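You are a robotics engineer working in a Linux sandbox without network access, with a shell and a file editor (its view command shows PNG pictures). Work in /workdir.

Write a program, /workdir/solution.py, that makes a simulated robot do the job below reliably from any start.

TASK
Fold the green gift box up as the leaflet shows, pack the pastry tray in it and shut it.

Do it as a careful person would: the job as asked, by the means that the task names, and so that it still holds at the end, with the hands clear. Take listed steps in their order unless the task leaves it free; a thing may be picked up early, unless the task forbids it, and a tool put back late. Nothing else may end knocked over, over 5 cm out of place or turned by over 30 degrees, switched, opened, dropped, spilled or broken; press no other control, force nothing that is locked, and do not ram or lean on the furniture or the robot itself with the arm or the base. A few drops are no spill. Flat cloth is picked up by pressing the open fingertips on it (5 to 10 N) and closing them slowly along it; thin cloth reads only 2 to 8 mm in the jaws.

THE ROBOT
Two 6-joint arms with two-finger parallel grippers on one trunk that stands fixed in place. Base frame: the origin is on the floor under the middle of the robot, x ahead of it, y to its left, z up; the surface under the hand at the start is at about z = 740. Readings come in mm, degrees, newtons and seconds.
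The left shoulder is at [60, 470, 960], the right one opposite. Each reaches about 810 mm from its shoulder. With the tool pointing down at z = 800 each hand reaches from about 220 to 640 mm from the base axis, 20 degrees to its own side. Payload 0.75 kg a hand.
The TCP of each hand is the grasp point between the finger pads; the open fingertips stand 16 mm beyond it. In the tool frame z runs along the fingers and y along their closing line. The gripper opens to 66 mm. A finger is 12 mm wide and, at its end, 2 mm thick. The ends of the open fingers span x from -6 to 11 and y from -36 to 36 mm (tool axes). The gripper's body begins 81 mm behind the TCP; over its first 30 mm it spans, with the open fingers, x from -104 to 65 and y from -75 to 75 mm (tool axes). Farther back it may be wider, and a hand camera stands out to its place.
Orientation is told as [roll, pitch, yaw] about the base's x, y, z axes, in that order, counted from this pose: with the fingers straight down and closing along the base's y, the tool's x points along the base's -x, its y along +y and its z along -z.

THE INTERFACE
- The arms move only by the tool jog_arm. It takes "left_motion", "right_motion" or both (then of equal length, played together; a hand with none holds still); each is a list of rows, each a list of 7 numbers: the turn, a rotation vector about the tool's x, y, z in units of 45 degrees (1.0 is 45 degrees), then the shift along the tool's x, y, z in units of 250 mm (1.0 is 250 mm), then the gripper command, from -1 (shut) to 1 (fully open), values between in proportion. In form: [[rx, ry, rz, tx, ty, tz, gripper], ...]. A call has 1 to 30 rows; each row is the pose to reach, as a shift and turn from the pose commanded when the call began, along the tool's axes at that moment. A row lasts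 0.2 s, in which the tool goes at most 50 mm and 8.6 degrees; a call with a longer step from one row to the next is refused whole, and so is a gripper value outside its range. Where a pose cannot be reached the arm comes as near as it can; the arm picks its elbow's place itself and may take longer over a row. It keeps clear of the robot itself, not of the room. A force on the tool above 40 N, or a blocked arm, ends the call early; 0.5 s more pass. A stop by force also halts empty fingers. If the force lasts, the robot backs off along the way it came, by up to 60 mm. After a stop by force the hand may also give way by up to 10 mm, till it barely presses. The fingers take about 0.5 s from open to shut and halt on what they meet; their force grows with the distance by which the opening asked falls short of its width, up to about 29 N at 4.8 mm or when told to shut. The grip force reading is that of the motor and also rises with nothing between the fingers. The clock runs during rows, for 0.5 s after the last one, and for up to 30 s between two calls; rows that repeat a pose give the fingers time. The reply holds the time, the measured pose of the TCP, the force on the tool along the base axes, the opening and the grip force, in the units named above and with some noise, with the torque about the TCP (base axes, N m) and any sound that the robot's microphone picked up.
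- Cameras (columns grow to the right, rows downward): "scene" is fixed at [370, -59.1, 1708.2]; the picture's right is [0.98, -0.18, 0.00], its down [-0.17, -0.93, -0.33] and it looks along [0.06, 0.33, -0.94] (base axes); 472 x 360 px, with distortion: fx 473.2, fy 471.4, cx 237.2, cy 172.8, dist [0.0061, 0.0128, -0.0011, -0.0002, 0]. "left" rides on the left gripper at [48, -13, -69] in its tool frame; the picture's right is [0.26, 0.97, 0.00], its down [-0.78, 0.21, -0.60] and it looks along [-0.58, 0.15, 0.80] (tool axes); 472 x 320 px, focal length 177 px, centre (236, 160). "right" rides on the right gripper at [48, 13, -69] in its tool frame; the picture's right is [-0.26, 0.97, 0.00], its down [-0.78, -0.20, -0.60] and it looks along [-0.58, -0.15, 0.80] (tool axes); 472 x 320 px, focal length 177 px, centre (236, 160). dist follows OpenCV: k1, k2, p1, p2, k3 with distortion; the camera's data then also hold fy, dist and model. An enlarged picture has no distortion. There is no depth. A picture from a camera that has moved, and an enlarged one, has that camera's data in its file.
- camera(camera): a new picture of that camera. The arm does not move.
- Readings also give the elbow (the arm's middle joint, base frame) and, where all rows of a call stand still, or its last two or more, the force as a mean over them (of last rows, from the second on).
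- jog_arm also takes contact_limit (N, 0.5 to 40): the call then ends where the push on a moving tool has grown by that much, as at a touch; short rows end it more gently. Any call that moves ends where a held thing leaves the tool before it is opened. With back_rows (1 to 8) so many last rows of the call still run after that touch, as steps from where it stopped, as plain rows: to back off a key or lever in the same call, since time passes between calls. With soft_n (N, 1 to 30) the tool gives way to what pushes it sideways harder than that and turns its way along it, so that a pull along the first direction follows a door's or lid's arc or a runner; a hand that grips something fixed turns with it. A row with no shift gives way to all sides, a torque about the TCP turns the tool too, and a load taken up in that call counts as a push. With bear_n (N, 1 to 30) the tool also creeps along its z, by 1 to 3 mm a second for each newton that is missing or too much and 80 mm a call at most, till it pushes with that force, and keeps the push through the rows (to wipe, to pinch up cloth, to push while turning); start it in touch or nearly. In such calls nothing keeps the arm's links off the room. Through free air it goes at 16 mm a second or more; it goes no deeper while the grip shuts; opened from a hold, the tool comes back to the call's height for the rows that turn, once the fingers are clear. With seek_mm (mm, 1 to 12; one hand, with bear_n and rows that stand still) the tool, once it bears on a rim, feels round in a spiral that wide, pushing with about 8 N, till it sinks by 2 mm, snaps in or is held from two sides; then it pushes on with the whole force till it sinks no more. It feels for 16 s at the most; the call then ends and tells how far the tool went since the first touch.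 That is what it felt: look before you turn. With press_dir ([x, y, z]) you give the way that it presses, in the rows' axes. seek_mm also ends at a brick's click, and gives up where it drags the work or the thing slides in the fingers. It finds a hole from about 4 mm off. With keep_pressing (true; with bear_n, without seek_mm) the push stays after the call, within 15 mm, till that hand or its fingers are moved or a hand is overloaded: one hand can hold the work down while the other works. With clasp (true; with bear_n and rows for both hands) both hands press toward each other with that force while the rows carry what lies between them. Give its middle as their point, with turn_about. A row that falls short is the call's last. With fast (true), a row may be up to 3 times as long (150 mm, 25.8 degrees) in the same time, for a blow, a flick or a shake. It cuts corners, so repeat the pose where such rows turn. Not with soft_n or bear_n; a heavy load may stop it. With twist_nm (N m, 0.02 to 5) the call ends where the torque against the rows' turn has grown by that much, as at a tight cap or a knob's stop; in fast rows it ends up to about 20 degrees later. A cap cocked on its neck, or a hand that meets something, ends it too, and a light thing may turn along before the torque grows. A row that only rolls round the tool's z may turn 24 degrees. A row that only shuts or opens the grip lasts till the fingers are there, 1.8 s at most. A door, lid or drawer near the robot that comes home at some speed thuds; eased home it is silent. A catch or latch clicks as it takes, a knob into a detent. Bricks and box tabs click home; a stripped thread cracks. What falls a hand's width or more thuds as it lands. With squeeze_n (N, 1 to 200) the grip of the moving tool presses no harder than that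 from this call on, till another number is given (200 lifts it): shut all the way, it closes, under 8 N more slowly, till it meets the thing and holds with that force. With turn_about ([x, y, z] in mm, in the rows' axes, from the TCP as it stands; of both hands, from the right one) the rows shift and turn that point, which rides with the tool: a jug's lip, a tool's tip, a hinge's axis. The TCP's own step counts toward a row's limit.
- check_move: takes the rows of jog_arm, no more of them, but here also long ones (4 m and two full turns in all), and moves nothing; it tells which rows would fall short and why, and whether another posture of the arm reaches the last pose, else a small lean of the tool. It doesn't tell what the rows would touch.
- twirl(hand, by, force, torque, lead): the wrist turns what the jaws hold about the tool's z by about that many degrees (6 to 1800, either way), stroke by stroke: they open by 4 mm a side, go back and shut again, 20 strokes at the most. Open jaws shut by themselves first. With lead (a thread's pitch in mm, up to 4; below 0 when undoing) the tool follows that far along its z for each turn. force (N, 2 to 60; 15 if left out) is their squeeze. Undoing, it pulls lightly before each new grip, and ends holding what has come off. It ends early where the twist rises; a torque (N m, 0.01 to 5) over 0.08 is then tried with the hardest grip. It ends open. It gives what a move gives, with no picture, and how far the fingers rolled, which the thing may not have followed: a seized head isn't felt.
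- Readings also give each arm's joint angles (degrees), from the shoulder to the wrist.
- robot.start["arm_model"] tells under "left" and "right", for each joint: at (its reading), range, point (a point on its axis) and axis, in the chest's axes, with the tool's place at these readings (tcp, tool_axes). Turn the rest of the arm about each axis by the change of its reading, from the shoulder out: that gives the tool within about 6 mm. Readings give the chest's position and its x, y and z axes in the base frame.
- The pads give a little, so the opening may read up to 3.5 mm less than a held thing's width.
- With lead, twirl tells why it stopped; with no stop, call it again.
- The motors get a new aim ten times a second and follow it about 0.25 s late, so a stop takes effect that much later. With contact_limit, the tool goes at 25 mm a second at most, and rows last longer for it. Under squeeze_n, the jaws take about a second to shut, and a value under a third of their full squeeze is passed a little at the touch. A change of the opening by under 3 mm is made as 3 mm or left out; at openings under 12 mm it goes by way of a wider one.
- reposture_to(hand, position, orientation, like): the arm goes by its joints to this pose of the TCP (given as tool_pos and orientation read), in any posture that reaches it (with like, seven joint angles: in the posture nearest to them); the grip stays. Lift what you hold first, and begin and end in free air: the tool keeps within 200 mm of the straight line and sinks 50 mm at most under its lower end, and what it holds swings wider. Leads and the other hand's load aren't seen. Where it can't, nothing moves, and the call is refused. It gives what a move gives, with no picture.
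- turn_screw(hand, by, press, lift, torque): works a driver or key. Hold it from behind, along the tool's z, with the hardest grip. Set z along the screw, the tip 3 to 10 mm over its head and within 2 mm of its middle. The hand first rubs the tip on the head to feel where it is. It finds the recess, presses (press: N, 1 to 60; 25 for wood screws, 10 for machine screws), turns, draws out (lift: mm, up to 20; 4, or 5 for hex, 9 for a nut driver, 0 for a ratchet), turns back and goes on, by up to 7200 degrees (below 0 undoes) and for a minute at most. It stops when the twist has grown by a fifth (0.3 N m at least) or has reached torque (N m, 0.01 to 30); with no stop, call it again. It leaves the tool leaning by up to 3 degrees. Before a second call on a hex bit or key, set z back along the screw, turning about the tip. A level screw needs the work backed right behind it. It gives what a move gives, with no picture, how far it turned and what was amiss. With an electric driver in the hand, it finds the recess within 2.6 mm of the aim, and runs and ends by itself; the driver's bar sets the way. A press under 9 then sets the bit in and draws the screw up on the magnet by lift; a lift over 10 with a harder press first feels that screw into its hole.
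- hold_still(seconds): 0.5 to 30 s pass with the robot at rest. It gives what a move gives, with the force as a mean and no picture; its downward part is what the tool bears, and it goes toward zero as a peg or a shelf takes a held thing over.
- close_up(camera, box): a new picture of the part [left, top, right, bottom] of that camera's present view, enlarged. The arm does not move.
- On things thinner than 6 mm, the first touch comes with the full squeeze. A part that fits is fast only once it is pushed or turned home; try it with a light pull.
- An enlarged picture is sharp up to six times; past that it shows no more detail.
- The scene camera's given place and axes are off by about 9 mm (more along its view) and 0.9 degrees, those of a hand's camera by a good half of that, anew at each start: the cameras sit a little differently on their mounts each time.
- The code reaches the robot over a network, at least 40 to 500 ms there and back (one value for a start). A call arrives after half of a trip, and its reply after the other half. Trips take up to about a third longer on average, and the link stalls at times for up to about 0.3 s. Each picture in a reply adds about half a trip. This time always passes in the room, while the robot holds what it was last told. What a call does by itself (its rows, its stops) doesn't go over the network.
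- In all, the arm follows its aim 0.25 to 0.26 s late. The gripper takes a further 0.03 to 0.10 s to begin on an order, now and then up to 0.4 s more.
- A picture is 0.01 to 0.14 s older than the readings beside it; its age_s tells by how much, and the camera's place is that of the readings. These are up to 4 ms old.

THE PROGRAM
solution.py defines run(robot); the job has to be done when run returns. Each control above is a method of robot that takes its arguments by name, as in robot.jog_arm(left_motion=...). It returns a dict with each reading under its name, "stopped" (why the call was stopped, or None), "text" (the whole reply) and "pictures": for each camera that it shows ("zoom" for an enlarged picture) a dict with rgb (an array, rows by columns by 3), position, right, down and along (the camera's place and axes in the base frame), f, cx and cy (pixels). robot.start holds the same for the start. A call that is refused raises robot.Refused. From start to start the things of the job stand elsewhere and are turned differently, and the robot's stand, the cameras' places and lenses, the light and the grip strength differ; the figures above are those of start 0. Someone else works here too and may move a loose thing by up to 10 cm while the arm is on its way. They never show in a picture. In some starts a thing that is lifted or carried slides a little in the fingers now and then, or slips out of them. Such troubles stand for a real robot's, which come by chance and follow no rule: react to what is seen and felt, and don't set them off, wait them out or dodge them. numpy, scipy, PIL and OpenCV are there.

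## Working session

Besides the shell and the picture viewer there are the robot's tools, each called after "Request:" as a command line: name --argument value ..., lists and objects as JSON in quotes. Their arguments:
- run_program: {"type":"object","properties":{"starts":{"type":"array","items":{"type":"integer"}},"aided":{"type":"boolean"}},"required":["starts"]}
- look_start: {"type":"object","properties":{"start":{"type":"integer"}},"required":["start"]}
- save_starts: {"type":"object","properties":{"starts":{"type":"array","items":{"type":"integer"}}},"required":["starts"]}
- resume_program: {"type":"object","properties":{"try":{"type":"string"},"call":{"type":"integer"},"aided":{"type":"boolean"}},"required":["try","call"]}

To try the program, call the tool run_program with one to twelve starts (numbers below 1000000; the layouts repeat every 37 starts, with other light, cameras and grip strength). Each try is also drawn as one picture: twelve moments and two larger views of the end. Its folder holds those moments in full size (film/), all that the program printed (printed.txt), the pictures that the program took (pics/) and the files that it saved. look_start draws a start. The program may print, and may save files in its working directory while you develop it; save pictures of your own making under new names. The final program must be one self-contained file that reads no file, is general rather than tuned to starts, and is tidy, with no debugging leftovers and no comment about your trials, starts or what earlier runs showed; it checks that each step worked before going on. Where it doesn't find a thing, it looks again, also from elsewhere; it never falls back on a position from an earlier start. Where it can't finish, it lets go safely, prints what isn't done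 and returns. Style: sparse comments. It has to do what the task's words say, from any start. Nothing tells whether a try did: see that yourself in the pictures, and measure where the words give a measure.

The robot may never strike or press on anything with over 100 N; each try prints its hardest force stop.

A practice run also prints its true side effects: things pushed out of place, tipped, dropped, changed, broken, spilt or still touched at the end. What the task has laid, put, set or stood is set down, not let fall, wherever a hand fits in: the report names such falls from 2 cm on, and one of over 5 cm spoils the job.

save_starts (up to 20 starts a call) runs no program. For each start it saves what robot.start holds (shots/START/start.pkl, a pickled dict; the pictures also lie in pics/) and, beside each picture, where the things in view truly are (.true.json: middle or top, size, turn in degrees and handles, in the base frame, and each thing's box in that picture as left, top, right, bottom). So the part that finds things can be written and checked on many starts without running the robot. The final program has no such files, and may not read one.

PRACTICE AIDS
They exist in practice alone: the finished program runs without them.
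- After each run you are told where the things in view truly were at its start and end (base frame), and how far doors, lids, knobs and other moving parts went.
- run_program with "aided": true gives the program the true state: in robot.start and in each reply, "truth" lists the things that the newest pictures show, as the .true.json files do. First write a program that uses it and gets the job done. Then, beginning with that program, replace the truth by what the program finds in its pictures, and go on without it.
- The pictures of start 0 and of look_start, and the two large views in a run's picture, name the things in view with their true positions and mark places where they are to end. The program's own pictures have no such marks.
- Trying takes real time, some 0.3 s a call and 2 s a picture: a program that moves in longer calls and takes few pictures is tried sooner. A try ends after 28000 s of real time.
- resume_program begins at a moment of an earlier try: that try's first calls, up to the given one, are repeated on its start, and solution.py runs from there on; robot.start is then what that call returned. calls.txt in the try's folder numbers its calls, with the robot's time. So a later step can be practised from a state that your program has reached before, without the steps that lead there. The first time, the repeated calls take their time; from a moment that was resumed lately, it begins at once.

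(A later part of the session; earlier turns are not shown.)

```bash
cd /workdir; ls -R runs/003_start1; head -c 3000 runs/003_start1/printed.txt; cat runs/003_start1/calls.txt
```

```text
runs/003_start1:
calls.txt
film
film.png
pics
printed.txt
solution.py

runs/003_start1/film:
00_0s.png
01_0s.png
02_0s.png
03_0s.png
04_0s.png
05_0s.png
06_1s.png
07_1s.png
08_1s.png
09_1s.png
10_1s.png
11_1s.png

runs/003_start1/pics:
000_left.json
000_left.png
000_right.json
000_right.png
000_scene.json
000_scene.png
001_zoom.json
001_zoom.png
002_zoom.json
002_zoom.png
003_zoom.json
003_zoom.png
004_zoom.json
004_zoom.png
005_zoom.json
005_zoom.png
006_zoom.json
006_zoom.png
['Refused', 'start']
2.78 times; it has an f, cx and cy of its own
{'position': array([  39.6,   77. , 2036. ]), 'right': array([ 0.0314, -0.9995,  0.    ]), 'down': array([-0.9408, -0.0295, -0.3378]), 'along': array([ 0.3376,  0.0106, -0.9412]), 'f': 1393.1, 'cx': 325.3, 'cy': 499.3, 'age_s': 0.05} (357, 472, 3)
5.56 times; it has an f, cx and cy of its own
{'position': array([  39.6,   77. , 2036. ]), 'right': array([ 0.0314, -0.9995,  0.    ]), 'down': array([-0.9408, -0.0295, -0.3378]), 'along': array([ 0.3376,  0.0106, -0.9412]), 'f': 2787.6, 'cx': 650.4, 'cy': 937.4, 'age_s': 0.046} (357, 472, 3)
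5.56 times; it has an f, cx and cy of its own
{'position': array([  39.6,   77. , 2036. ]), 'right': array([ 0.0314, -0.9995,  0.    ]), 'down': array([-0.9408, -0.0295, -0.3378]), 'along': array([ 0.3376,  0.0106, -0.9412]), 'f': 2787.6, 'cx': 206.2, 'cy': 937.6, 'age_s': 0.038} (357, 472, 3)
5.24 times; it has an f, cx and cy of its own
{'position': array([  39.6,   77. , 2036. ]), 'right': array([ 0.0314, -0.9995,  0.    ]), 'down': array([-0.9408, -0.0295, -0.3378]), 'along': array([ 0.3376,  0.0106, -0.9412]), 'f': 2629.0, 'cx': 626.8, 'cy': 687.2, 'age_s': 0.034} (357, 472, 3)
5.24 times; it has an f, cx and cy of its own
{'position': array([  39.6,   77. , 2036. ]), 'right': array([ 0.0314, -0.9995,  0.    ]), 'down': array([-0.9408, -0.0295, -0.3378]), 'along': array([ 0.3376,  0.0106, -0.9412]), 'f': 2629.0, 'cx': 260.5, 'cy': 687.2, 'age_s': 0.04} (357, 472, 3)
2.37 times; it has an f, cx and cy of its own
{'position': array([  39.6,   77. , 2036. ]), 'right': array([ 0.0314, -0.9995,  0.    ]), 'down': array([-0.9408, -0.0295, -0.3378]), 'along': array([ 0.3376,  0.0106, -0.9412]), 'f': 1190.1, 'cx': 276.6, 'cy': 149.3, 'age_s': 0.046} (357, 472, 3)
dict_keys(['stopped', 'text', '2.37 times; it has an f, cx and cy of its own', 'truth', 'pictures'])
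[{'name': 'green gift box', 'centre': [421.0, 142.0, 741.0], 'size': [176.0, 103.0, 3.0], 'yaw': -90.0, 'tilt': 0, 'foot_top_z': [740.0, 743.0]}, {'name': 'pastry tray', 'centre': [415.0, -128.0, 754.0], 'size': [130.0, 55.0, 28.0], 'yaw': 23.0, 'tilt': 0, 'foot_top_z': [740.0, 768.0]}, {'name': 'green gift box inside', 'top': [425.0, 142.0, 743.0], 'size': [132.0, 76.0], 'yaw': -90.0}, {'name': 'green gift box right inner wall', 'centre': [421.0, -34.0, 741.0], 'handles': [[421.0, -54.0, 741.0]], 'moves': 'turns', 'axis': [-1.0, 0.0, 0.0], 'pivot': [421.0, -8.0, 741.0], 'now': -0.0, 'shut_open': [90.0, 0.0]}, {'name': 'green gift box right wall top', 'centre': [421.0, -4.0, 741.0], 'moves': 'turns', 'axis': [-1.0, 0.0, 0.0], 'pivot': [421.0, -1.0, 741.0], 'now': -0.0, 'shut_open': [90.0, 0.0]}, {'name': 'green gift box right front ear', 'centre': [343.0, 35.0, 741.0], 'handles': [[347.0, 18.0, 741.0]], 'moves': 'turns', 'axis': [-1.0, 0.0, 0.0], 'pivot': [341.0, 57.0, 741.0], 'now': -0.0, 'shut_open': [90.0, 0.0]}, {'name': 'green gift box right outer wall', 'centre': [421.0, 26.0, 741.0], 'm1 0.1 s close_up
2 0.2 s close_up
3 0.3 s close_up
4 0.5 s close_up
5 0.6 s close_up
6 0.8 s close_up
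```

```bash
cd /workdir; python3 -c "
import cv2,numpy as np
ims=[cv2.resize(cv2.imread(f'runs/003_start1/pics/00{i}_zoom.png'),None,fx=1.4,fy=1.4,interpolation=cv2.INTER_CUBIC) for i in range(1,7)]
cv2.imwrite('v/a.png',np.vstack([np.hstack([ims[0],ims[1],ims[2]]),np.hstack([ims[5],ims[3],ims[4]])]))
"
```

```text
(no output)
```

View /workdir/v/a.png

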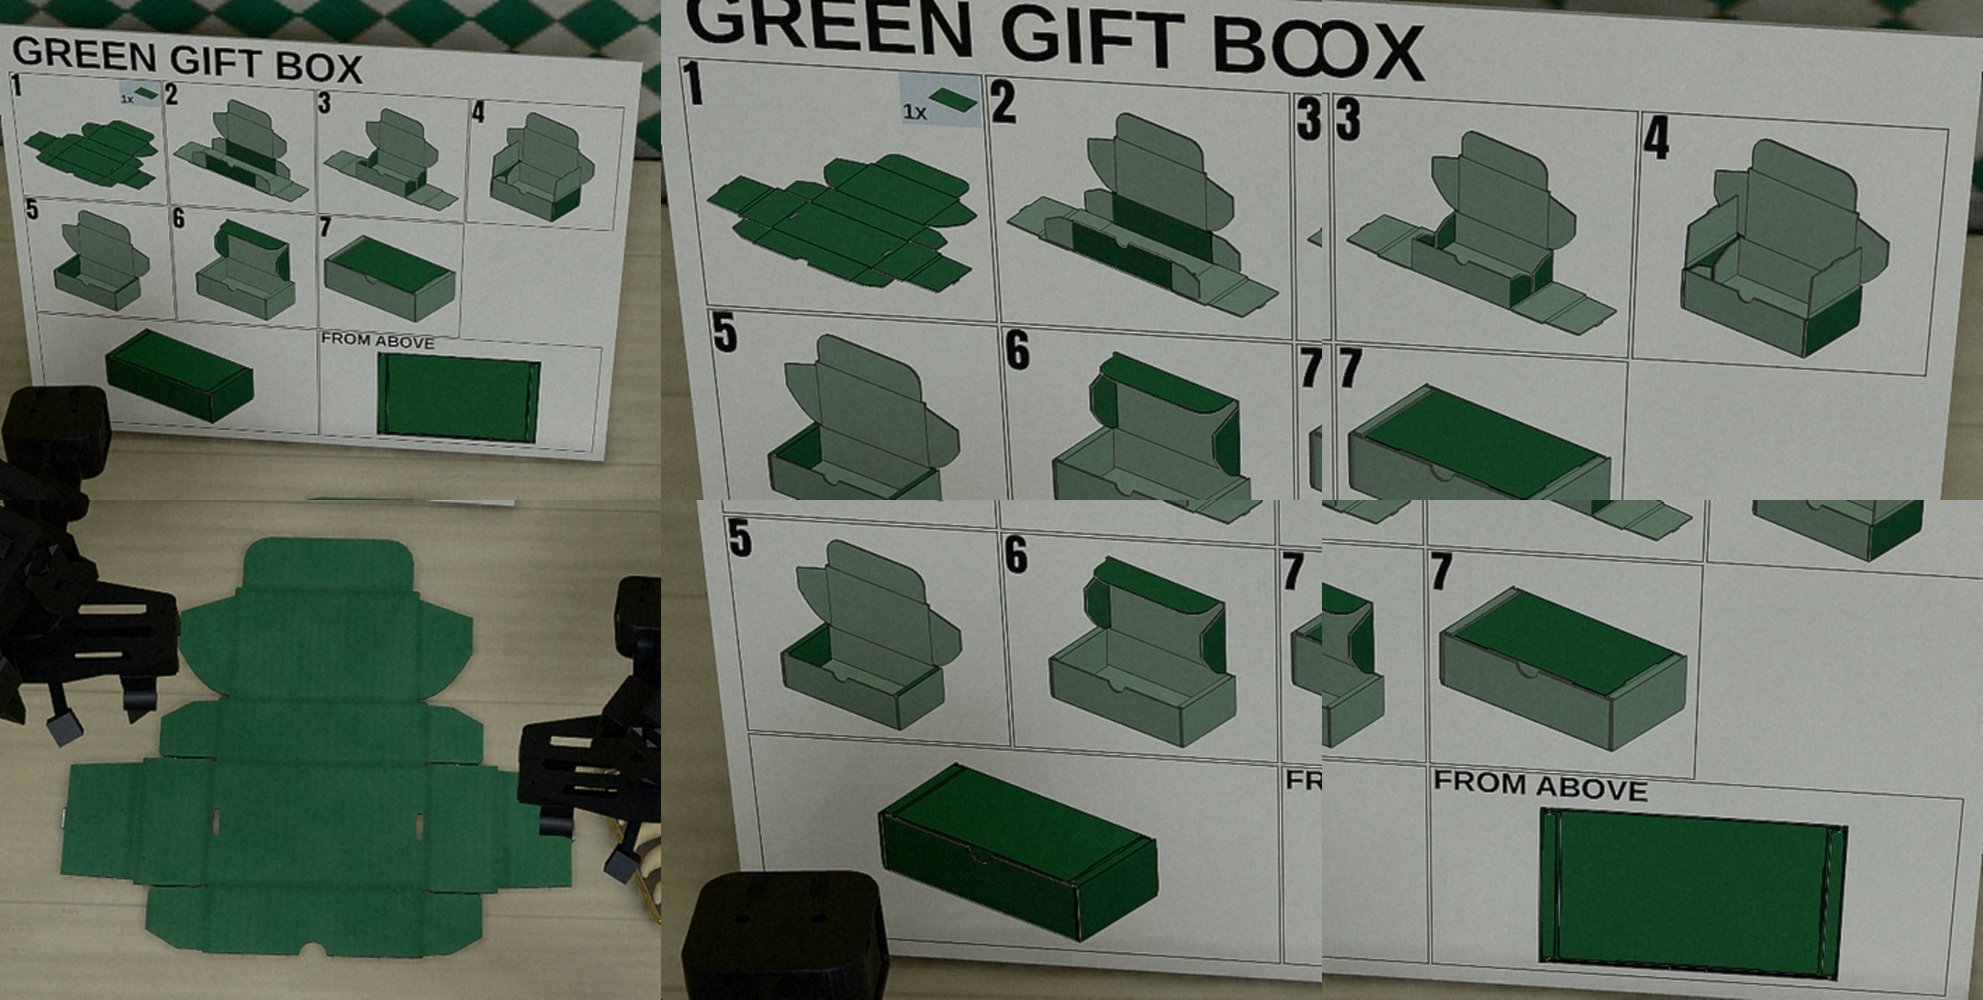

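View /workdir/runs/003_start1/film.png

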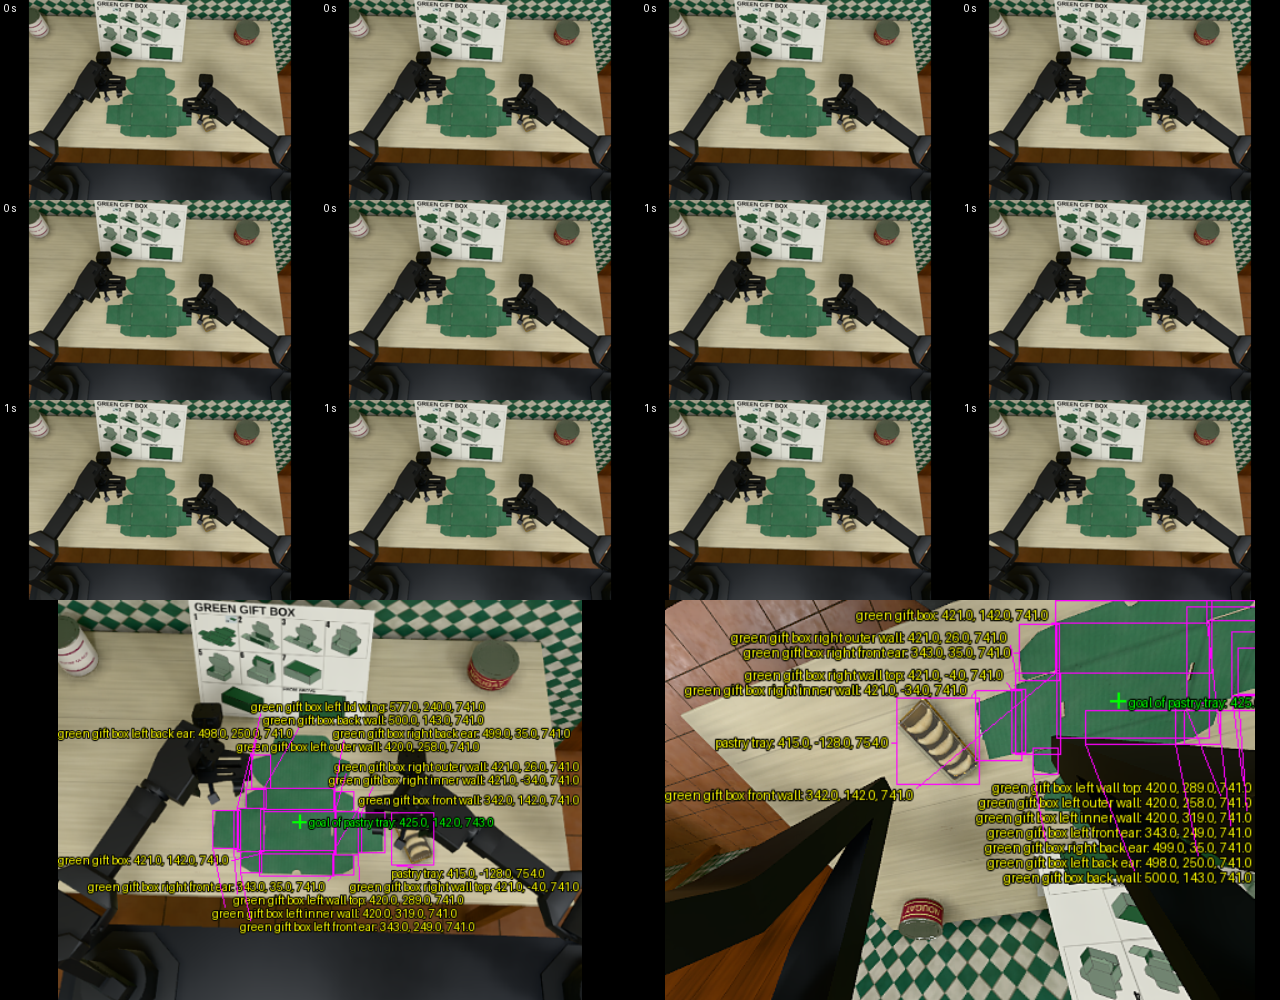

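```bash
cd /workdir; cat > geo.py <<'E'
import json,pickle,numpy as np,collections
np.set_printoptions(precision=1,suppress=True,linewidth=200)
acc=collections.defaultdict(list)
for i in range(37):
    T={}
    for c in ['scene','left','right']:
        for t in json.load(open(f'shots/{i}/pics/000_{c}.true.json'))['things']: T[t['name']]=t
    b=T['green gift box']; c=np.array(b['centre']); 
    ax=None
    a=np.radians(b['yaw']+90)
    R=np.array([[np.cos(a),-np.sin(a),0],[np.sin(a),np.cos(a),0],[0,0,1]])
    p=T.get('pastry tray',{})
    print(i,b['centre'],b['yaw']+90,b['size'],'tray',p.get('centre'),p.get('yaw'),p.get('size'),[k for k in T if 'box' not in k and 'tray' not in k])
    for k,t in T.items():
        if 'pivot' in t:
            acc[k].append(np.r_[R.T@(np.array(t['centre'])-c),R.T@(np.array(t['pivot'])-c),R.T@np.array(t['axis']), R.T@(np.array(t['handles'][0])-c) if 'handles' in t else [0,0,0],t['shut_open']])
for k,v in sorted(acc.items()):
    v=np.array(v);print(k[15:].ljust(20),len(v),v.mean(0),v.std(0).max().round(1))
E
python3 geo.py
```

```text
0 [371.0, 242.0, 741.0] -26.0 [176.0, 103.0, 3.0] tray [541.0, -13.0, 754.0] -152.0 [130.0, 55.0, 28.0] []
1 [421.0, 142.0, 741.0] 0.0 [176.0, 103.0, 3.0] tray [415.0, -128.0, 754.0] 23.0 [130.0, 55.0, 28.0] []
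2 [409.0, 219.0, 741.0] 63.0 [176.0, 103.0, 3.0] tray [494.0, -111.0, 754.0] -156.0 [130.0, 55.0, 28.0] []
3 [316.0, 35.0, 741.0] -5.0 [176.0, 103.0, 3.0] tray [406.0, -260.0, 754.0] -105.0 [130.0, 55.0, 28.0] []
4 [357.0, 260.0, 741.0] -3.0 [176.0, 103.0, 3.0] tray [525.0, -12.0, 754.0] 36.0 [130.0, 55.0, 28.0] []
5 [323.0, 24.0, 741.0] 8.0 [176.0, 103.0, 3.0] tray [472.0, -222.0, 754.0] -6.0 [130.0, 55.0, 28.0] []
6 [357.0, 84.0, 741.0] 14.0 [176.0, 103.0, 3.0] tray [325.0, -267.0, 754.0] 63.0 [130.0, 55.0, 28.0] []
7 [364.0, 275.0, 741.0] -28.0 [176.0, 103.0, 3.0] tray [412.0, -41.0, 754.0] 122.0 [130.0, 55.0, 28.0] []
8 [294.0, 171.0, 741.0] 17.0 [176.0, 103.0, 3.0] tray [430.0, -82.0, 754.0] 155.0 [130.0, 55.0, 28.0] []
9 [243.0, 219.0, 741.0] -4.0 [176.0, 103.0, 3.0] tray [486.0, -86.0, 754.0] -147.0 [130.0, 55.0, 28.0] []
10 [319.0, 105.0, 741.0] 35.0 [176.0, 103.0, 3.0] tray [324.0, -139.0, 754.0] -107.0 [130.0, 55.0, 28.0] []
11 [305.0, 100.0, 741.0] 0.0 [176.0, 103.0, 3.0] tray [467.0, -104.0, 754.0] -23.0 [130.0, 55.0, 28.0] []
12 [379.0, 117.0, 741.0] 20.0 [176.0, 103.0, 3.0] tray [512.0, -239.0, 754.0] 4.0 [130.0, 55.0, 28.0] []
13 [342.0, 78.0, 741.0] 55.0 [176.0, 103.0, 3.0] tray [420.0, -227.0, 754.0] -52.0 [130.0, 55.0, 28.0] []
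14 [362.0, -15.0, 741.0] -31.0 [176.0, 103.0, 3.0] tray [243.0, -284.0, 754.0] -112.0 [130.0, 55.0, 28.0] []
15 [329.0, 72.0, 741.0] -21.0 [176.0, 103.0, 3.0] tray [352.0, -213.0, 754.0] -22.0 [130.0, 55.0, 28.0] []
16 [334.0, 278.0, 741.0] -33.0 [176.0, 103.0, 3.0] tray [353.0, -138.0, 754.0] 175.0 [130.0, 55.0, 28.0] []
17 [363.0, 20.0, 741.0] 20.0 [176.0, 103.0, 3.0] tray [307.0, -222.0, 754.0] 55.0 [130.0, 55.0, 28.0] []
18 [312.0, 271.0, 741.0] -3.0 [176.0, 103.0, 3.0] tray [484.0, -54.0, 754.0] 67.0 [130.0, 55.0, 28.0] []
19 [307.0, 149.0, 741.0] 3.0 [176.0, 103.0, 3.0] tray [421.0, -134.0, 754.0] 47.0 [130.0, 55.0, 28.0] []
20 [321.0, 134.0, 741.0] 20.0 [176.0, 103.0, 3.0] tray [259.0, -122.0, 754.0] 137.0 [130.0, 55.0, 28.0] []
21 [355.0, 25.0, 741.0] 44.0 [176.0, 103.0, 3.0] tray [369.0, -268.0, 754.0] -15.0 [130.0, 55.0, 28.0] []
22 [342.0, 95.0, 741.0] 4.0 [176.0, 103.0, 3.0] tray [588.0, -165.0, 754.0] 53.0 [130.0, 55.0, 28.0] []
23 [395.0, 115.0, 741.0] 93.0 [176.0, 103.0, 3.0] tray [408.0, -86.0, 754.0] -151.0 [130.0, 55.0, 28.0] []
24 [292.0, 196.0, 741.0] 21.0 [176.0, 103.0, 3.0] tray [241.0, -246.0, 754.0] 7.0 [130.0, 55.0, 28.0] ['nougat tin', 'leaflet']
25 [338.0, 94.0, 741.0] 13.0 [176.0, 103.0, 3.0] tray [386.0, -208.0, 754.0] 76.0 [130.0, 55.0, 28.0] []
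26 [340.0, 36.0, 741.0] 27.0 [176.0, 103.0, 3.0] tray [312.0, -214.0, 754.0] -165.0 [130.0, 55.0, 28.0] []
27 [401.0, 152.0, 741.0] 5.0 [176.0, 103.0, 3.0] tray [465.0, -148.0, 754.0] -170.0 [130.0, 55.0, 28.0] []
28 [439.0, 219.0, 741.0] 31.0 [176.0, 103.0, 3.0] tray [509.0, -134.0, 754.0] -32.0 [130.0, 55.0, 28.0] []
29 [393.0, 230.0, 741.0] 0.0 [176.0, 103.0, 3.0] tray [456.0, -162.0, 754.0] -38.0 [130.0, 55.0, 28.0] []
30 [324.0, 154.0, 741.0] -5.0 [176.0, 103.0, 3.0] tray [306.0, -162.0, 754.0] -125.0 [130.0, 55.0, 28.0] []
31 [282.0, 145.0, 741.0] -17.0 [176.0, 103.0, 3.0] tray [340.0, -120.0, 754.0] -104.0 [130.0, 55.0, 28.0] []
32 [279.0, 143.0, 741.0] -22.0 [176.0, 103.0, 3.0] tray [355.0, -94.0, 754.0] -111.0 [130.0, 55.0, 28.0] []
33 [326.0, 189.0, 741.0] 6.0 [176.0, 103.0, 3.0] tray [393.0, -46.0, 754.0] -175.0 [130.0, 55.0, 28.0] []
34 [396.0, 278.0, 741.0] -19.0 [176.0, 103.0, 3.0] tray [426.0, -73.0, 754.0] -142.0 [130.0, 55.0, 28.0] []
35 [334.0, 82.0, 741.0] 17.0 [176.0, 103.0, 3.0] tray [467.0, -248.0, 754.0] 74.0 [130.0, 55.0, 28.0] []
36 [260.0, 96.0, 741.0] -1.0 [176.0, 103.0, 3.0] tray [406.0, -191.0, 754.0] -135.0 [130.0, 55.0, 28.0] []
back wall            36 [79.2  0.   0.  51.5  0.   0.   0.  -1.   0.   0.   0.   0.  90.   0. ] 0.6
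front wall           26 [-78.7   0.    0.  -51.5   0.1   0.   -0.    1.    0.    0.    0.    0.   90.    0. ] 0.5
left back ear        35 [ 77.6 107.4   0.   79.7  84.9   0.    1.    0.    0.   73.8 124.4   0.   90.    0. ] 0.7
left front ear       30 [-77.7 107.3   0.  -79.9  84.9   0.    1.    0.    0.  -73.9 124.4   0.   90.    0. ] 0.8
left inner wall      34 [ -0.1 176.9   0.   -0.1 150.1   0.    1.    0.    0.   -0.1 196.2   0.   90.    0. ] 1.1
left lid wing        29 [156.9  96.9   0.  154.8  77.    0.    1.    0.    0.  167.5 115.    0.   90.    0. ] 1.0
left outer wall      37 [  0.  116.    0.   -0.1  88.3   0.    1.    0.    0.    0.    0.    0.   90.    0. ] 0.7
left wall top        37 [  0.  146.9   0.   -0.  143.3   0.    1.    0.    0.    0.    0.    0.   90.    0. ] 0.8
lid                  29 [156.4   0.1   0.  106.5   0.2   0.    0.   -1.    0.    0.    0.    0.   90.    0. ] 0.9
right back ear       33 [  77.5 -107.3    0.    79.7  -84.8    0.    -1.    -0.     0.    73.7 -124.4    0.    90.     0. ] 0.7
right front ear      28 [ -77.6 -107.3    0.   -79.8  -84.9    0.    -1.    -0.     0.   -73.7 -124.3    0.    90.     0. ] 0.7
right inner wall     29 [  -0.1 -176.9    0.     0.  -150.1    0.    -1.    -0.     0.    -0.  -196.2    0.    90.     0. ] 1.2
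right lid wing       18 [ 157.1  -96.9    0.   154.7  -76.9    0.    -1.    -0.     0.   167.5 -114.9    0.    90.     0. ] 0.9
right outer wall     35 [   0.1 -116.     0.     0.   -88.2    0.    -1.    -0.     0.     0.     0.     0.    90.     0. ] 0.7
right wall top       32 [   0.1 -146.8    0.     0.  -143.2    0.    -1.    -0.     0.     0.     0.     0.    90.     0. ] 0.9
tuck flap            11 [230.2   0.1   0.  206.2   0.2   0.    0.   -1.    0.  246.3   0.1   0.   90.    0. ] 1.3
```

```bash
cd /workdir; pip list 2>/dev/null | head -40; mkdir -p src; cat > solution.py <<'E'
import numpy as np, time
from scipy.spatial.transform import Rotation as Rot
R0=np.diag([-1.,1,-1])
def rpy(o): return Rot.from_euler('xyz',o,degrees=True).as_matrix()@R0
def show(r,h):
    print(h,r['time'],r[h+'_tool_pos'],r[h+'_orientation'],'F',r[h+'_wrist_force'],r[h+'_gripper_width'],r['stopped'],list(r.get('pictures',{}).keys()))
def run(robot):
    t=time.time()
    r=robot.check_move(left_motion=[[0,0,0,0,0,0,1]]);print(r['text'])
    r=robot.check_move(left_motion=[[0,0,0,-3,0,0,1]]);print(r['text'])
    r=robot.jog_arm(left_motion=[[0,0,0,0,0,0,1]]);print(r['text']);print(r.keys(),r['pictures'].keys(),time.time()-t)
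    r=robot.reposture_to(hand='right',position=[400,-300,950],orientation=[0,0,0]);print(r['text']);show(r,'right')
    r=robot.reposture_to(hand='left',position=[400,100,950],orientation=[0,0,0]);show(r,'left')
    for d in [(10,0,0),(-10,0,0),(2,0,0),(2,0,0),(2,0,0),(2,0,0),(-8,0,0),(0,10,0),(0,-10,0),(0,2,0),(0,2,0),(0,2,0),(0,2,0),(0,-8,0),(0,0,10),(0,0,-10),(0,0,2),(0,0,2),(0,0,2),(0,0,2),(0,0,-8)]:
        r=robot.jog_arm(left_motion=[[0,0,0,*(np.array(d)/250),1]]*2);print(d,end=' ');show(r,'left')
    print(time.time()-t)
    r=robot.hold_still(seconds=2);show(r,'left')
    def zoom(r,h):
        s=robot.start['pictures']['scene']
        p=np.array(r[h+'_tool_pos'])-rpy(r[h+'_orientation'])[:,2]*40-s['position']
        x=s['cx']+s['f']*p@s['right']/(p@s['along']);y=s['cy']+s['f']*p@s['down']/(p@s['along'])
        robot.close_up(camera='scene',box=[x-50,y-38,x+50,y+38])
    for o,g in [([0,-70,0],1),([0,-70,0],-1),([-90,0,0],-1)]:
        r=robot.reposture_to(hand='left',position=[450,100,950],orientation=o);show(r,'left')
        r=robot.jog_arm(left_motion=[[0,0,0,0,0,0,g]]*2);show(r,'left')
        zoom(r,'left')
        robot.camera(camera='left')
    print(time.time()-t)
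E
```

```text
(no output)
```

Request:
run_program --starts '[1]'

```text
start 1: the program ran to its end; ended at 39 s after 39 calls; force stops 0; side effects: none; picture: runs/004_start1/film.png
truly, at the start (base frame, mm): green gift box middle [421.0, 142.0, 741.0], turned -90.0 degrees; pastry tray middle [415.0, -128.0, 754.0], turned 23.0 degrees; green gift box inside top [425.0, 142.0, 743.0], turned -90.0 degrees; green gift box right inner wall middle [421.0, -34.0, 741.0], turned to -0.0 degrees (shut 90.0, open 0.0); green gift box right wall top middle [421.0, -4.0, 741.0], turned to -0.0 degrees (shut 90.0, open 0.0); green gift box right front ear middle [343.0, 35.0, 741.0], turned to -0.0 degrees (shut 90.0, open 0.0); green gift box right outer wall middle [421.0, 26.0, 741.0], turned to -0.0 degrees (shut 90.0, open 0.0); green gift box left wall top middle [420.0, 289.0, 741.0], turned to -0.0 degrees (shut 90.0, open 0.0); green gift box left outer wall middle [420.0, 258.0, 741.0], turned to -0.0 degrees (shut 90.0, open 0.0); green gift box left inner wall middle [420.0, 319.0, 741.0], turned to -0.0 degrees (shut 90.0, open 0.0); green gift box left front ear middle [343.0, 249.0, 741.0], turned to -0.0 degrees (shut 90.0, open 0.0); green gift box right back ear middle [499.0, 35.0, 741.0], turned to 0.0 degrees (shut 90.0, open 0.0); green gift box left back ear middle [498.0, 250.0, 741.0], turned to 0.0 degrees (shut 90.0, open 0.0); green gift box front wall middle [342.0, 142.0, 741.0], turned to 0.0 degrees (shut 90.0, open 0.0); green gift box back wall middle [500.0, 143.0, 741.0], turned to -0.0 degrees (shut 90.0, open 0.0); green gift box left lid wing middle [577.0, 240.0, 741.0], turned to 0.0 degrees (shut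 90.0, open 0.0)
truly, at the end (base frame, mm): green gift box middle [421.0, 142.0, 741.0], turned -90.0 degrees; pastry tray middle [415.0, -128.0, 754.0], turned 23.0 degrees; green gift box inside top [425.0, 142.0, 743.0], turned -90.0 degrees; green gift box back wall middle [500.0, 143.0, 741.0], turned to -0.0 degrees (shut 90.0, open 0.0); green gift box right back ear middle [499.0, 35.0, 741.0], turned to 0.0 degrees (shut 90.0, open 0.0); green gift box right outer wall middle [421.0, 26.0, 741.0], turned to -0.0 degrees (shut 90.0, open 0.0); green gift box right wall top middle [421.0, -4.0, 741.0], turned to -0.0 degrees (shut 90.0, open 0.0); green gift box lid middle [577.0, 143.0, 741.0], turned to -0.0 degrees (shut 90.0, open 0.0); green gift box front wall middle [342.0, 142.0, 741.0], turned to 0.0 degrees (shut 90.0, open 0.0); green gift box right lid wing middle [578.0, 46.0, 741.0], turned to 0.0 degrees (shut 90.0, open 0.0); green gift box right front ear middle [343.0, 35.0, 741.0], turned to -0.0 degrees (shut 90.0, open 0.0); green gift box right inner wall middle [421.0, -34.0, 741.0], turned to -0.0 degrees (shut 90.0, open 0.0); green gift box left back ear middle [498.0, 250.0, 741.0], turned to 0.0 degrees (shut 90.0, open 0.0); green gift box left outer wall middle [420.0, 258.0, 741.0], turned to -0.0 degrees (shut 90.0, open 0.0); green gift box left lid wing middle [577.0, 240.0, 741.0], turned to 0.0 degrees (shut 90.0, open 0.0); green gift box left front ear middle [343.0, 249.0, 741.0], turned to -0.0 degrees (shut 90.0, open 0.0)
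truly, parts that move: green gift box right inner wall turns from 90 (shut) to 0 (open) degrees: -0 at the start, -0 to -0 on the way, -0 at the end; green gift box right wall top turns from 90 (shut) to 0 (open) degrees: -0 at the start, -0 to -0 on the way, -0 at the end; green gift box right front ear turns from 90 (shut) to 0 (open) degrees: -0 at the start, -0 to -0 on the way, -0 at the end; green gift box right outer wall turns from 90 (shut) to 0 (open) degrees: -0 at the start, -0 to -0 on the way, -0 at the end; green gift box left wall top turns from 90 (shut) to 0 (open) degrees: -0 at the start, -0 to -0 on the way, -0 at the end; green gift box left outer wall turns from 90 (shut) to 0 (open) degrees: -0 at the start, -0 to -0 on the way, -0 at the end; green gift box left inner wall turns from 90 (shut) to 0 (open) degrees: -0 at the start, -0 to -0 on the way, -0 at the end; green gift box left front ear turns from 90 (shut) to 0 (open) degrees: -0 at the start, -0 to -0 on the way, -0 at the end
32.7] [1.6, 1.4, -0.2] F [9.6, -10.5, -0.7] 66.0 None []
(-10, 0, 0) left 6.0 [396.4, 101.3, 942.3] [0.9, 0.9, 0.0] F [-9.1, 9.0, -1.6] 66.0 None []
(2, 0, 0) left 7.0 [396.9, 100.5, 942.0] [0.8, 0.7, 0.0] F [1.4, -1.6, 1.5] 66.0 None []
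(2, 0, 0) left 8.0 [396.6, 100.9, 940.4] [0.9, 0.8, 0.0] F [3.1, -4.5, 1.6] 66.0 None []
(2, 0, 0) left 9.0 [395.3, 102.4, 937.5] [1.2, 1.1, 0.0] F [6.2, -5.6, 2.0] 66.0 None []
(2, 0, 0) left 10.0 [393.8, 103.8, 934.9] [1.4, 1.3, 0.0] F [8.4, -7.6, 0.2] 66.0 None []
(-8, 0, 0) left 11.0 [396.5, 103.2, 939.3] [1.1, 1.0, 0.0] F [-8.1, 7.6, -3.1] 66.0 None []
(0, 10, 0) left 12.0 [398.5, 110.3, 931.7] [1.5, 1.4, 0.0] F [8.9, -11.1, -0.1] 66.0 None []
(0, -10, 0) left 13.0 [399.3, 104.3, 941.1] [0.9, 0.9, -0.3] F [-8.6, 9.3, -1.8] 66.0 None []
(0, 2, 0) left 14.0 [399.3, 104.2, 941.1] [0.9, 0.9, -0.3] F [-1.2, 2.9, 0.3] 66.0 None []
(0, 2, 0) left 15.0 [399.3, 104.1, 940.6] [0.9, 0.9, -0.3] F [4.7, -4.7, 1.2] 66.0 None []
(0, 2, 0) left 16.0 [397.7, 105.9, 935.8] [1.3, 1.2, -0.2] F [6.5, -8.5, 1.9] 66.0 None []
(0, 2, 0) left 17.0 [397.8, 107.1, 934.2] [1.4, 1.3, -0.1] F [7.5, -7.8, 0.0] 66.0 None []
(0, -8, 0) left 18.1 [399.7, 104.8, 941.2] [0.9, 0.9, -0.2] F [-7.8, 9.3, -2.2] 66.0 None []
(0, 0, 10) left 19.1 [402.2, 102.1, 935.8] [0.4, 0.4, -0.2] F [0.7, 0.3, 2.7] 66.0 None []
(0, 0, -10) left 20.1 [399.2, 105.0, 936.7] [1.3, 1.3, -0.2] F [-4.9, 5.7, -2.0] 66.0 None []
(0, 0, 2) left 21.1 [399.6, 104.5, 936.8] [1.2, 1.1, -0.2] F [-1.8, 3.1, -0.4] 66.0 None []
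(0, 0, 2) left 22.1 [401.0, 103.4, 936.8] [0.8, 0.8, -0.2] F [3.1, -3.0, 2.7] 66.0 None []
(0, 0, 2) left 23.1 [400.9, 103.1, 935.1] [0.7, 0.7, -0.2] F [3.6, -2.8, 1.4] 66.0 None []
(0, 0, 2) left 24.1 [400.8, 102.6, 934.8] [0.7, 0.6, -0.2] F [3.4, -1.8, 2.5] 66.0 None []
(0, 0, -8) left 25.1 [398.8, 104.9, 935.7] [1.3, 1.3, -0.2] F [-4.3, 4.8, -2.5] 66.0 None []
34.97608137130737
left 27.7 [398.8, 104.5, 936.2] [1.3, 1.2, -0.2] F [-2.7, 5.2, -1.7] 66.0 None []
left 30.2 [450.7, 103.0, 932.5] [5.4, -68.6, -4.5] F [4.9, -7.9, -3.3] 66.0 None []
left 31.2 [450.5, 102.5, 933.0] [4.9, -68.6, -4.2] F [4.8, -9.3, -4.4] 66.0 None []
left 32.3 [450.5, 102.4, 932.9] [4.9, -68.6, -4.2] F [4.9, -8.4, -3.6] 66.0 None []
left 33.7 [450.1, 103.1, 932.3] [3.9, -68.7, -3.2] F [3.2, -3.3, -4.1] 0.0 None []
left 37.4 [448.4, 98.8, 944.2] [-89.0, 0.7, -0.2] F [1.3, -0.6, 4.3] 0.0 None []
left 38.4 [448.4, 98.9, 943.7] [-89.0, 0.7, -0.2] F [1.2, -0.5, 3.7] 0.0 None []
59.06454086303711
```

```bash
cd /workdir; head -c 4200 runs/004_start1/printed.txt; ls runs/004_start1/pics; python3 -m pip list 2>/dev/null| head; python3 -c "import mujoco" ; python3 -c "import numba"; python3 -c "import matplotlib"; which gcc g++ cc
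```

```text
every row is in reach
left hand would fall short: row 1 (row 1: the arm is stretched; short by 609.0 mm and 0.0 degrees; no clear posture reaches the last pose from here)
time: 1.0
left_tool_pos: [400.6, 277.9, 1063.3]
left_orientation: [0.7, 1.0, -0.2]
left_wrist_force: [-0.4, 0.5, -0.8]
left_mean force: [-0.55, 0.52, -1.02]
left_torque: [-0.12, -0.03, -0.03]
left_gripper_width: 66.0
left_grasp_force: 0.1
left_joint angles: [29.5, 7.0, 0.0, 80.5, -0.1, 93.7, 29.2]
left_elbow: [142.8, 423.1, 1250.0]
right_tool_pos: [345.2, -68.4, 1022.6]
right_orientation: [-1.2, 0.8, 0.4]
right_wrist_force: [-1.3, -1.8, -0.8]
right_mean force: [-1.53, -2.81, -1.11]
right_torque: [0.07, -0.03, 0.03]
right_gripper_width: 66.0
right_grasp_force: 0.1
right_joint angles: [54.7, 29.4, 0.0, 54.9, 0.0, 97.2, 54.2]
right_elbow: [174.9, -307.9, 1192.0]
left joints allow a turn about the tool's z of: [200.0, -140.0]
chest position: [-0.1, 0.2, 960.1]
chest axes: [[1.0, 0.0, 0.0], [0.0, 1.0, 0.0], [0.0, 0.0, 1.0]]
dict_keys(['stopped', 'text', 'time', 'left_tool_pos', 'left_orientation', 'left_wrist_force', 'left_mean force', 'left_torque', 'left_gripper_width', 'left_grasp_force', 'left_joint angles', 'left_elbow', 'right_tool_pos', 'right_orientation', 'right_wrist_force', 'right_mean force', 'right_torque', 'right_gripper_width', 'right_grasp_force', 'right_joint angles', 'right_elbow', "left joints allow a turn about the tool's z of", 'chest position', 'chest axes', 'pictures']) dict_keys([]) 1.7985663414001465
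time: 2.7
left_tool_pos: [400.6, 277.9, 1063.4]
left_orientation: [0.8, 1.0, -0.2]
left_wrist_force: [-0.6, 0.2, 0.2]
left_torque: [-0.06, -0.03, -0.03]
left_gripper_width: 66.0
left_grasp_force: 0.0
left_joint angles: [29.5, 7.0, 0.0, 80.5, -0.1, 93.7, 29.2]
left_elbow: [142.8, 423.1, 1250.0]
right_tool_pos: [399.3, -299.5, 940.5]
right_orientation: [-0.7, 1.5, -0.1]
right_wrist_force: [8.5, 4.7, 0.0]
right_torque: [-0.02, 0.09, -0.13]
right_gripper_width: 66.0
right_grasp_force: 0.0
right_joint angles: [26.7, 8.9, 0.0, 102.0, 0.1, 70.8, 26.7]
right_elbow: [154.1, -423.2, 1247.0]
chest position: [-0.1, 0.2, 960.1]
chest axes: [[1.0, 0.0, 0.0], [0.0, 1.0, 0.0], [0.0, 0.0, 1.0]]
right 2.7 [399.3, -299.5, 940.5] [-0.7, 1.5, -0.1] F [8.5, 4.7, 0.0] 66.0 None []
left 4.0 [395.7, 103.0, 941.5] [1.1, 1.0, -0.7] F [-8.1, 8.1, -1.3] 66.0 None []
(10, 0, 0) left 5.0 [391.0, 103.1, 932.7] [1.6, 1.4, -0.2] F [9.6, -10.5, -0.7] 66.0 None []
(-10, 0, 0) left 6.0 [396.4, 101.3, 942.3] [0.9, 0.9, 0.0] F [-9.1, 9.0, -1.6] 66.0 None []
(2, 0, 0) left 7.0 [396.9, 100.5, 942.0] [0.8, 0.7, 0.0] F [1.4, -1.6, 1.5] 66.0 None []
(2, 0, 0) left 8.0 [396.6, 100.9, 940.4] [0.9, 0.8, 0.0] F [3.1, -4.5, 1.6] 66.0 None []
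(2, 0, 0) left 9.0 [395.3, 102.4, 937.5] [1.2, 1.1, 0.0] F [6.2, -5.6, 2.0] 66.0 None []
(2, 0, 0) left 10.0 [393.8, 103.8, 934.9] [1.4, 1.3, 0.0] F [8.4, -7.6, 0.2] 66.0 None []
(-8, 0, 0) left 11.0 [396.5, 103.2, 939.3] [1.1, 1.0, 0.0] F [-8.1, 7.6, -3.1] 66.0 None []
(0, 10, 0) left 12.0 [398.5, 110.3, 931.7] [1.5, 1.4, 0.0] F [8.9, -11.1, -0.1] 66.0 None []
(0, -10, 0) left 13.0 [399.3, 104.3, 941.1] [0.9, 0.9, -0.3] F [-8.6, 9.3, -1.8] 66.0 None []
(0, 2, 0) left 14.0 [399.3, 104.2, 941.1] [0.9, 0.9, -0.3] F [-1.2, 2.9, 0.3] 66.0 None []
(0, 2, 0) left 15.0 [399.3, 104.1, 940.6] [0.9, 0.9, -0.3] F [4.7, -4.7, 1.2] 66.0 None []
(0, 2, 0) left 16.0 [397.7, 105.9, 935.8] [1.3, 1.2, -0.2] F [6.5, -8.5, 1.9] 66.0 None []
(0, 2, 0) left 17.0 [397.8, 107.1, 934.2] [1.4, 1.3, -0.1] F [7.5, -7.8, 0.0] 66.0 None []
(0, -8, 0) left 18.1 [399.7, 104.8, 941.2] [0.9, 0.9, -0.2] F [-7.8, 9.3, -2.2] 66.0 None []
(0, 0, 10) left 19.1 [402.2, 102.1, 935.8] [0.4, 0.4, -0.2] F [0.7, 0.3, 2.7] 66.0 None []
(0, 0, -10) left 20.1 [399.2, 105.0, 936.7] [1.3, 1.3, -0.2] F [-4.9, 5.7, -2.0] 66.0 None []
(0, 0, 2) left 21.1 [399.6, 104.5, 936.8] [1.2, 1.1, -0.2] F [-1.8, 3.1, -0.4] 66.0 None []
(0, 0, 2) left 22.1 [401.0, 103.4, 936.8] [0.8, 0.8, -0.2] F [3.1, -3.0, 2.7] 66.0 None []
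(0, 0, 2) left 23.1 [400.9, 103.1, 935.1] [0.7, 0.7, -0.2] F [3.6, -2.8, 1.4] 66.0 None []
(0, 0, 2) left 24.1 [400.8, 102.6, 934.8] [0.7, 0.6, -0.2] F [3.4, -1.8, 2.5] 66.0 None []
(0, 0, -8000_left.json
000_left.png
000_right.json
000_right.png
000_scene.json
000_scene.png
035_zoom.json
035_zoom.png
036_left.json
036_left.png
040_zoom.json
040_zoom.png
041_left.json
041_left.png
044_zoom.json
044_zoom.png
045_left.json
045_left.pngTraceback (most recent call last):
  File "<string>", line 1, in <module>
    import numba
ModuleNotFoundError: No module named 'numba'
Traceback (most recent call last):
  File "<string>", line 1, in <module>
    import matplotlib
ModuleNotFoundError: No module named 'matplotlib'
which: no gcc in (/usr/local/sbin:/usr/local/bin:/usr/sbin:/usr/bin:/sbin:/bin)
which: no g++ in (/usr/local/sbin:/usr/local/bin:/usr/sbin:/usr/bin:/sbin:/bin)
which: no cc in (/usr/local/sbin:/usr/local/bin:/usr/sbin:/usr/bin:/sbin:/bin)
```

```bash
cd /workdir; python3 -c "
import mujoco; print(mujoco.__version__)
import importlib.metadata as m
print(sorted(d.metadata['Name'] for d in m.distributions()))"; python3 -c "
import cv2,numpy as np
p='runs/004_start1/pics/'
a=np.hstack([cv2.imread(p+f) for f in ['035_zoom.png','040_zoom.png','044_zoom.png']])
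b=np.hstack([cv2.imread(p+f) for f in ['036_left.png','041_left.png','045_left.png']])
im=np.vstack([a,b]); im=(255*(im/255.)**0.55).astype(np.uint8)
cv2.imwrite('v/a.png',cv2.resize(im,None,fx=1.3,fy=1.3,interpolation=cv2.INTER_CUBIC))
"
```

```text
3.10.0
['PyOpenGL', 'absl-py', 'etils', 'fsspec', 'glfw', 'importlib_resources', 'mujoco', 'numpy', 'opencv-python-headless', 'pillow', 'scipy', 'typing_extensions', 'zipp']
```

View /workdir/v/a.png

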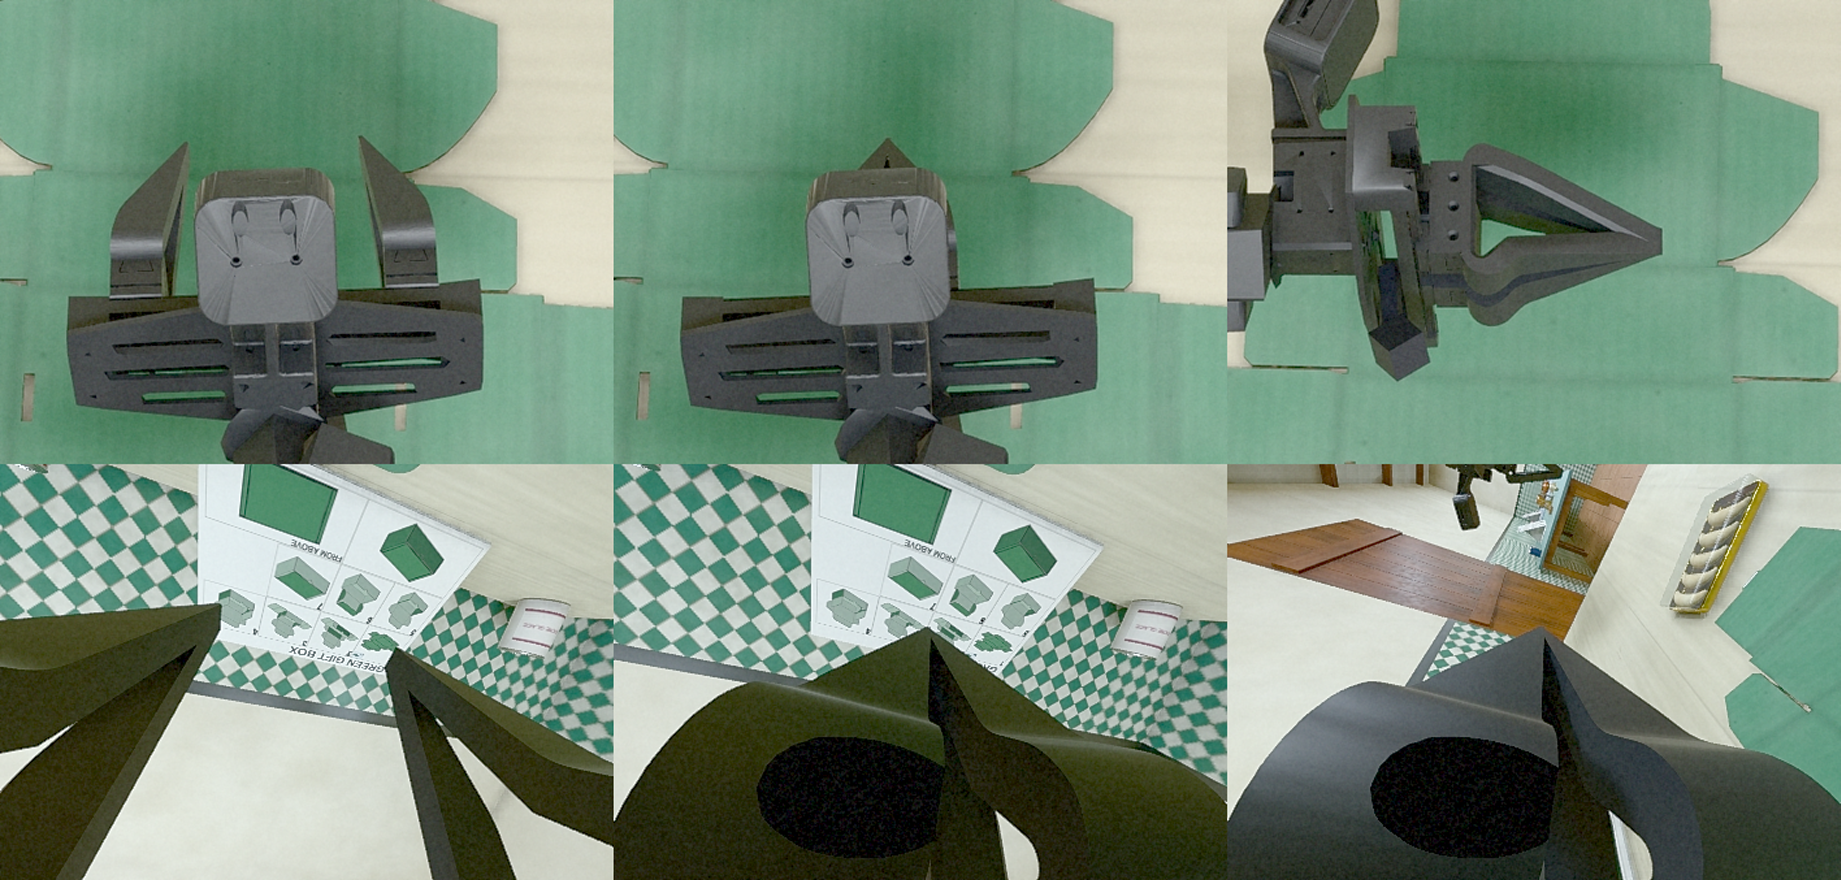

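```bash
cd /workdir
cat > src/kin.py <<'E'
import numpy as np
from scipy.spatial.transform import Rotation

DOWN = np.diag([-1.0, 1.0, -1.0])
JOINTS = [0, 1, 3, 4, 5, 6]


def rot(v):
    return Rotation.from_rotvec(v).as_matrix()


def rotvec(R):
    return Rotation.from_matrix(R).as_rotvec()


def turn(axis, degrees):
    return rot(np.radians(degrees) * unit(axis))


def unit(v):
    v = np.asarray(v, float)
    return v / np.linalg.norm(v)


def from_rpy(angles):
    return Rotation.from_euler('xyz', angles, degrees=True).as_matrix() @ DOWN


def to_rpy(R):
    return Rotation.from_matrix(R @ DOWN).as_euler('xyz', degrees=True)


class Chain:
    """Forward and inverse kinematics of one arm, in the base frame."""

    def __init__(self, model, chest):
        self.at = np.radians(model['at'])[JOINTS]
        self.range = np.radians(model['range'])[JOINTS]
        self.points = np.array(model['point'])[JOINTS] + chest
        self.axes = np.array([unit(model['axis'][j]) for j in JOINTS])
        self.tcp = np.array(model['tcp']) + chest
        self.tool = Rotation.from_matrix(np.array(model['tool_axes']).T).as_matrix()
        self.skew = [np.cross(np.eye(3), a) for a in self.axes]

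    def links(self, q):
        R, t, points, axes = np.eye(3), np.zeros(3), [], []
        for p, a, K, d in zip(self.points, self.axes, self.skew, q - self.at):
            points.append(R @ p + t)
            axes.append(R @ a)
            step = np.eye(3) + np.sin(d) * K + (1 - np.cos(d)) * K @ K
            t = t + R @ (p - step @ p)
            R = R @ step
        return R @ self.tcp + t, R @ self.tool, np.array(points), np.array(axes)

    def pose(self, q):
        return self.links(q)[:2]

    def jacobian(self, q):
        p, _, points, axes = self.links(q)
        return np.vstack([np.cross(axes, p - points).T, axes.T])

    def solve(self, p, R, q, steps=40):
        q = np.array(q, float)
        scale = np.array([1, 1, 1, 200, 200, 200.0])
        for _ in range(steps):
            tcp, tool, points, axes = self.links(q)
            error = np.r_[p - tcp, rotvec(R @ tool.T)] * scale
            if np.abs(error).max() < 0.005:
                break
            J = np.vstack([np.cross(axes, tcp - points).T, axes.T]) * scale[:, None]
            step = np.linalg.solve(J.T @ J + 4 * np.eye(6), J.T @ error)
            q += step * min(1, 0.35 / np.abs(step).max())
        return q
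E
cat > solution.py <<'E'
import numpy as np, time, pickle, sys
E
cat src/kin.py >> solution.py; cat >> solution.py <<'E'
LOG=[]
def run(robot):
    rng=np.random.default_rng(0)
    cmd={}
    for h,p in [('right',[400,-250,900]),('left',[400,250,900])]:
        r=robot.reposture_to(hand=h,position=p,orientation=[0,0,0]); cmd[h]=(np.array(p,float),DOWN.copy())
    def go(T,g=1,hold=0):
        n=1
        for h in T:
            n=max(n,int(np.ceil(max(np.linalg.norm(T[h][0]-cmd[h][0])/40,np.degrees(np.linalg.norm(rotvec(cmd[h][1].T@T[h][1])))/8))))
        kw={}
        for h in T:
            p0,R0=cmd[h]; rv=rotvec(R0.T@T[h][1]); d=R0.T@(T[h][0]-p0)
            rows=[[*(rv*k/n/(np.pi/4)),*(d*k/n/250),g] for k in range(1,n+1)]
            kw[h+'_motion']=rows+[rows[-1]]*hold
            cmd[h]=T[h]
        r=robot.jog_arm(**kw)
        LOG.append(dict(cmd=dict(cmd),r={k:v for k,v in r.items() if k!='pictures'}))
        if r['stopped']: print(r['stopped'])
    for i in range(14):
        T={}
        for h,s in [('left',1),('right',-1)]:
            p=np.array([rng.uniform(300,520),s*rng.uniform(130,330),rng.uniform(860,930)])
            T[h]=(p,from_rpy([-s*rng.uniform(-10,50),rng.uniform(-30,20),rng.uniform(-50,50)]))
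        go(T,hold=2)
        for j in range(4):
            go({h:(T[h][0]+rng.normal(size=3)*8,rot(rng.normal(size=3)*0.03)@T[h][1]) for h in T},hold=(j%2)*2)
    pickle.dump(dict(start={k:v for k,v in robot.start.items() if k!='pictures'},log=LOG),open('log.pkl','wb'))
E
```

```text
(no output)
```

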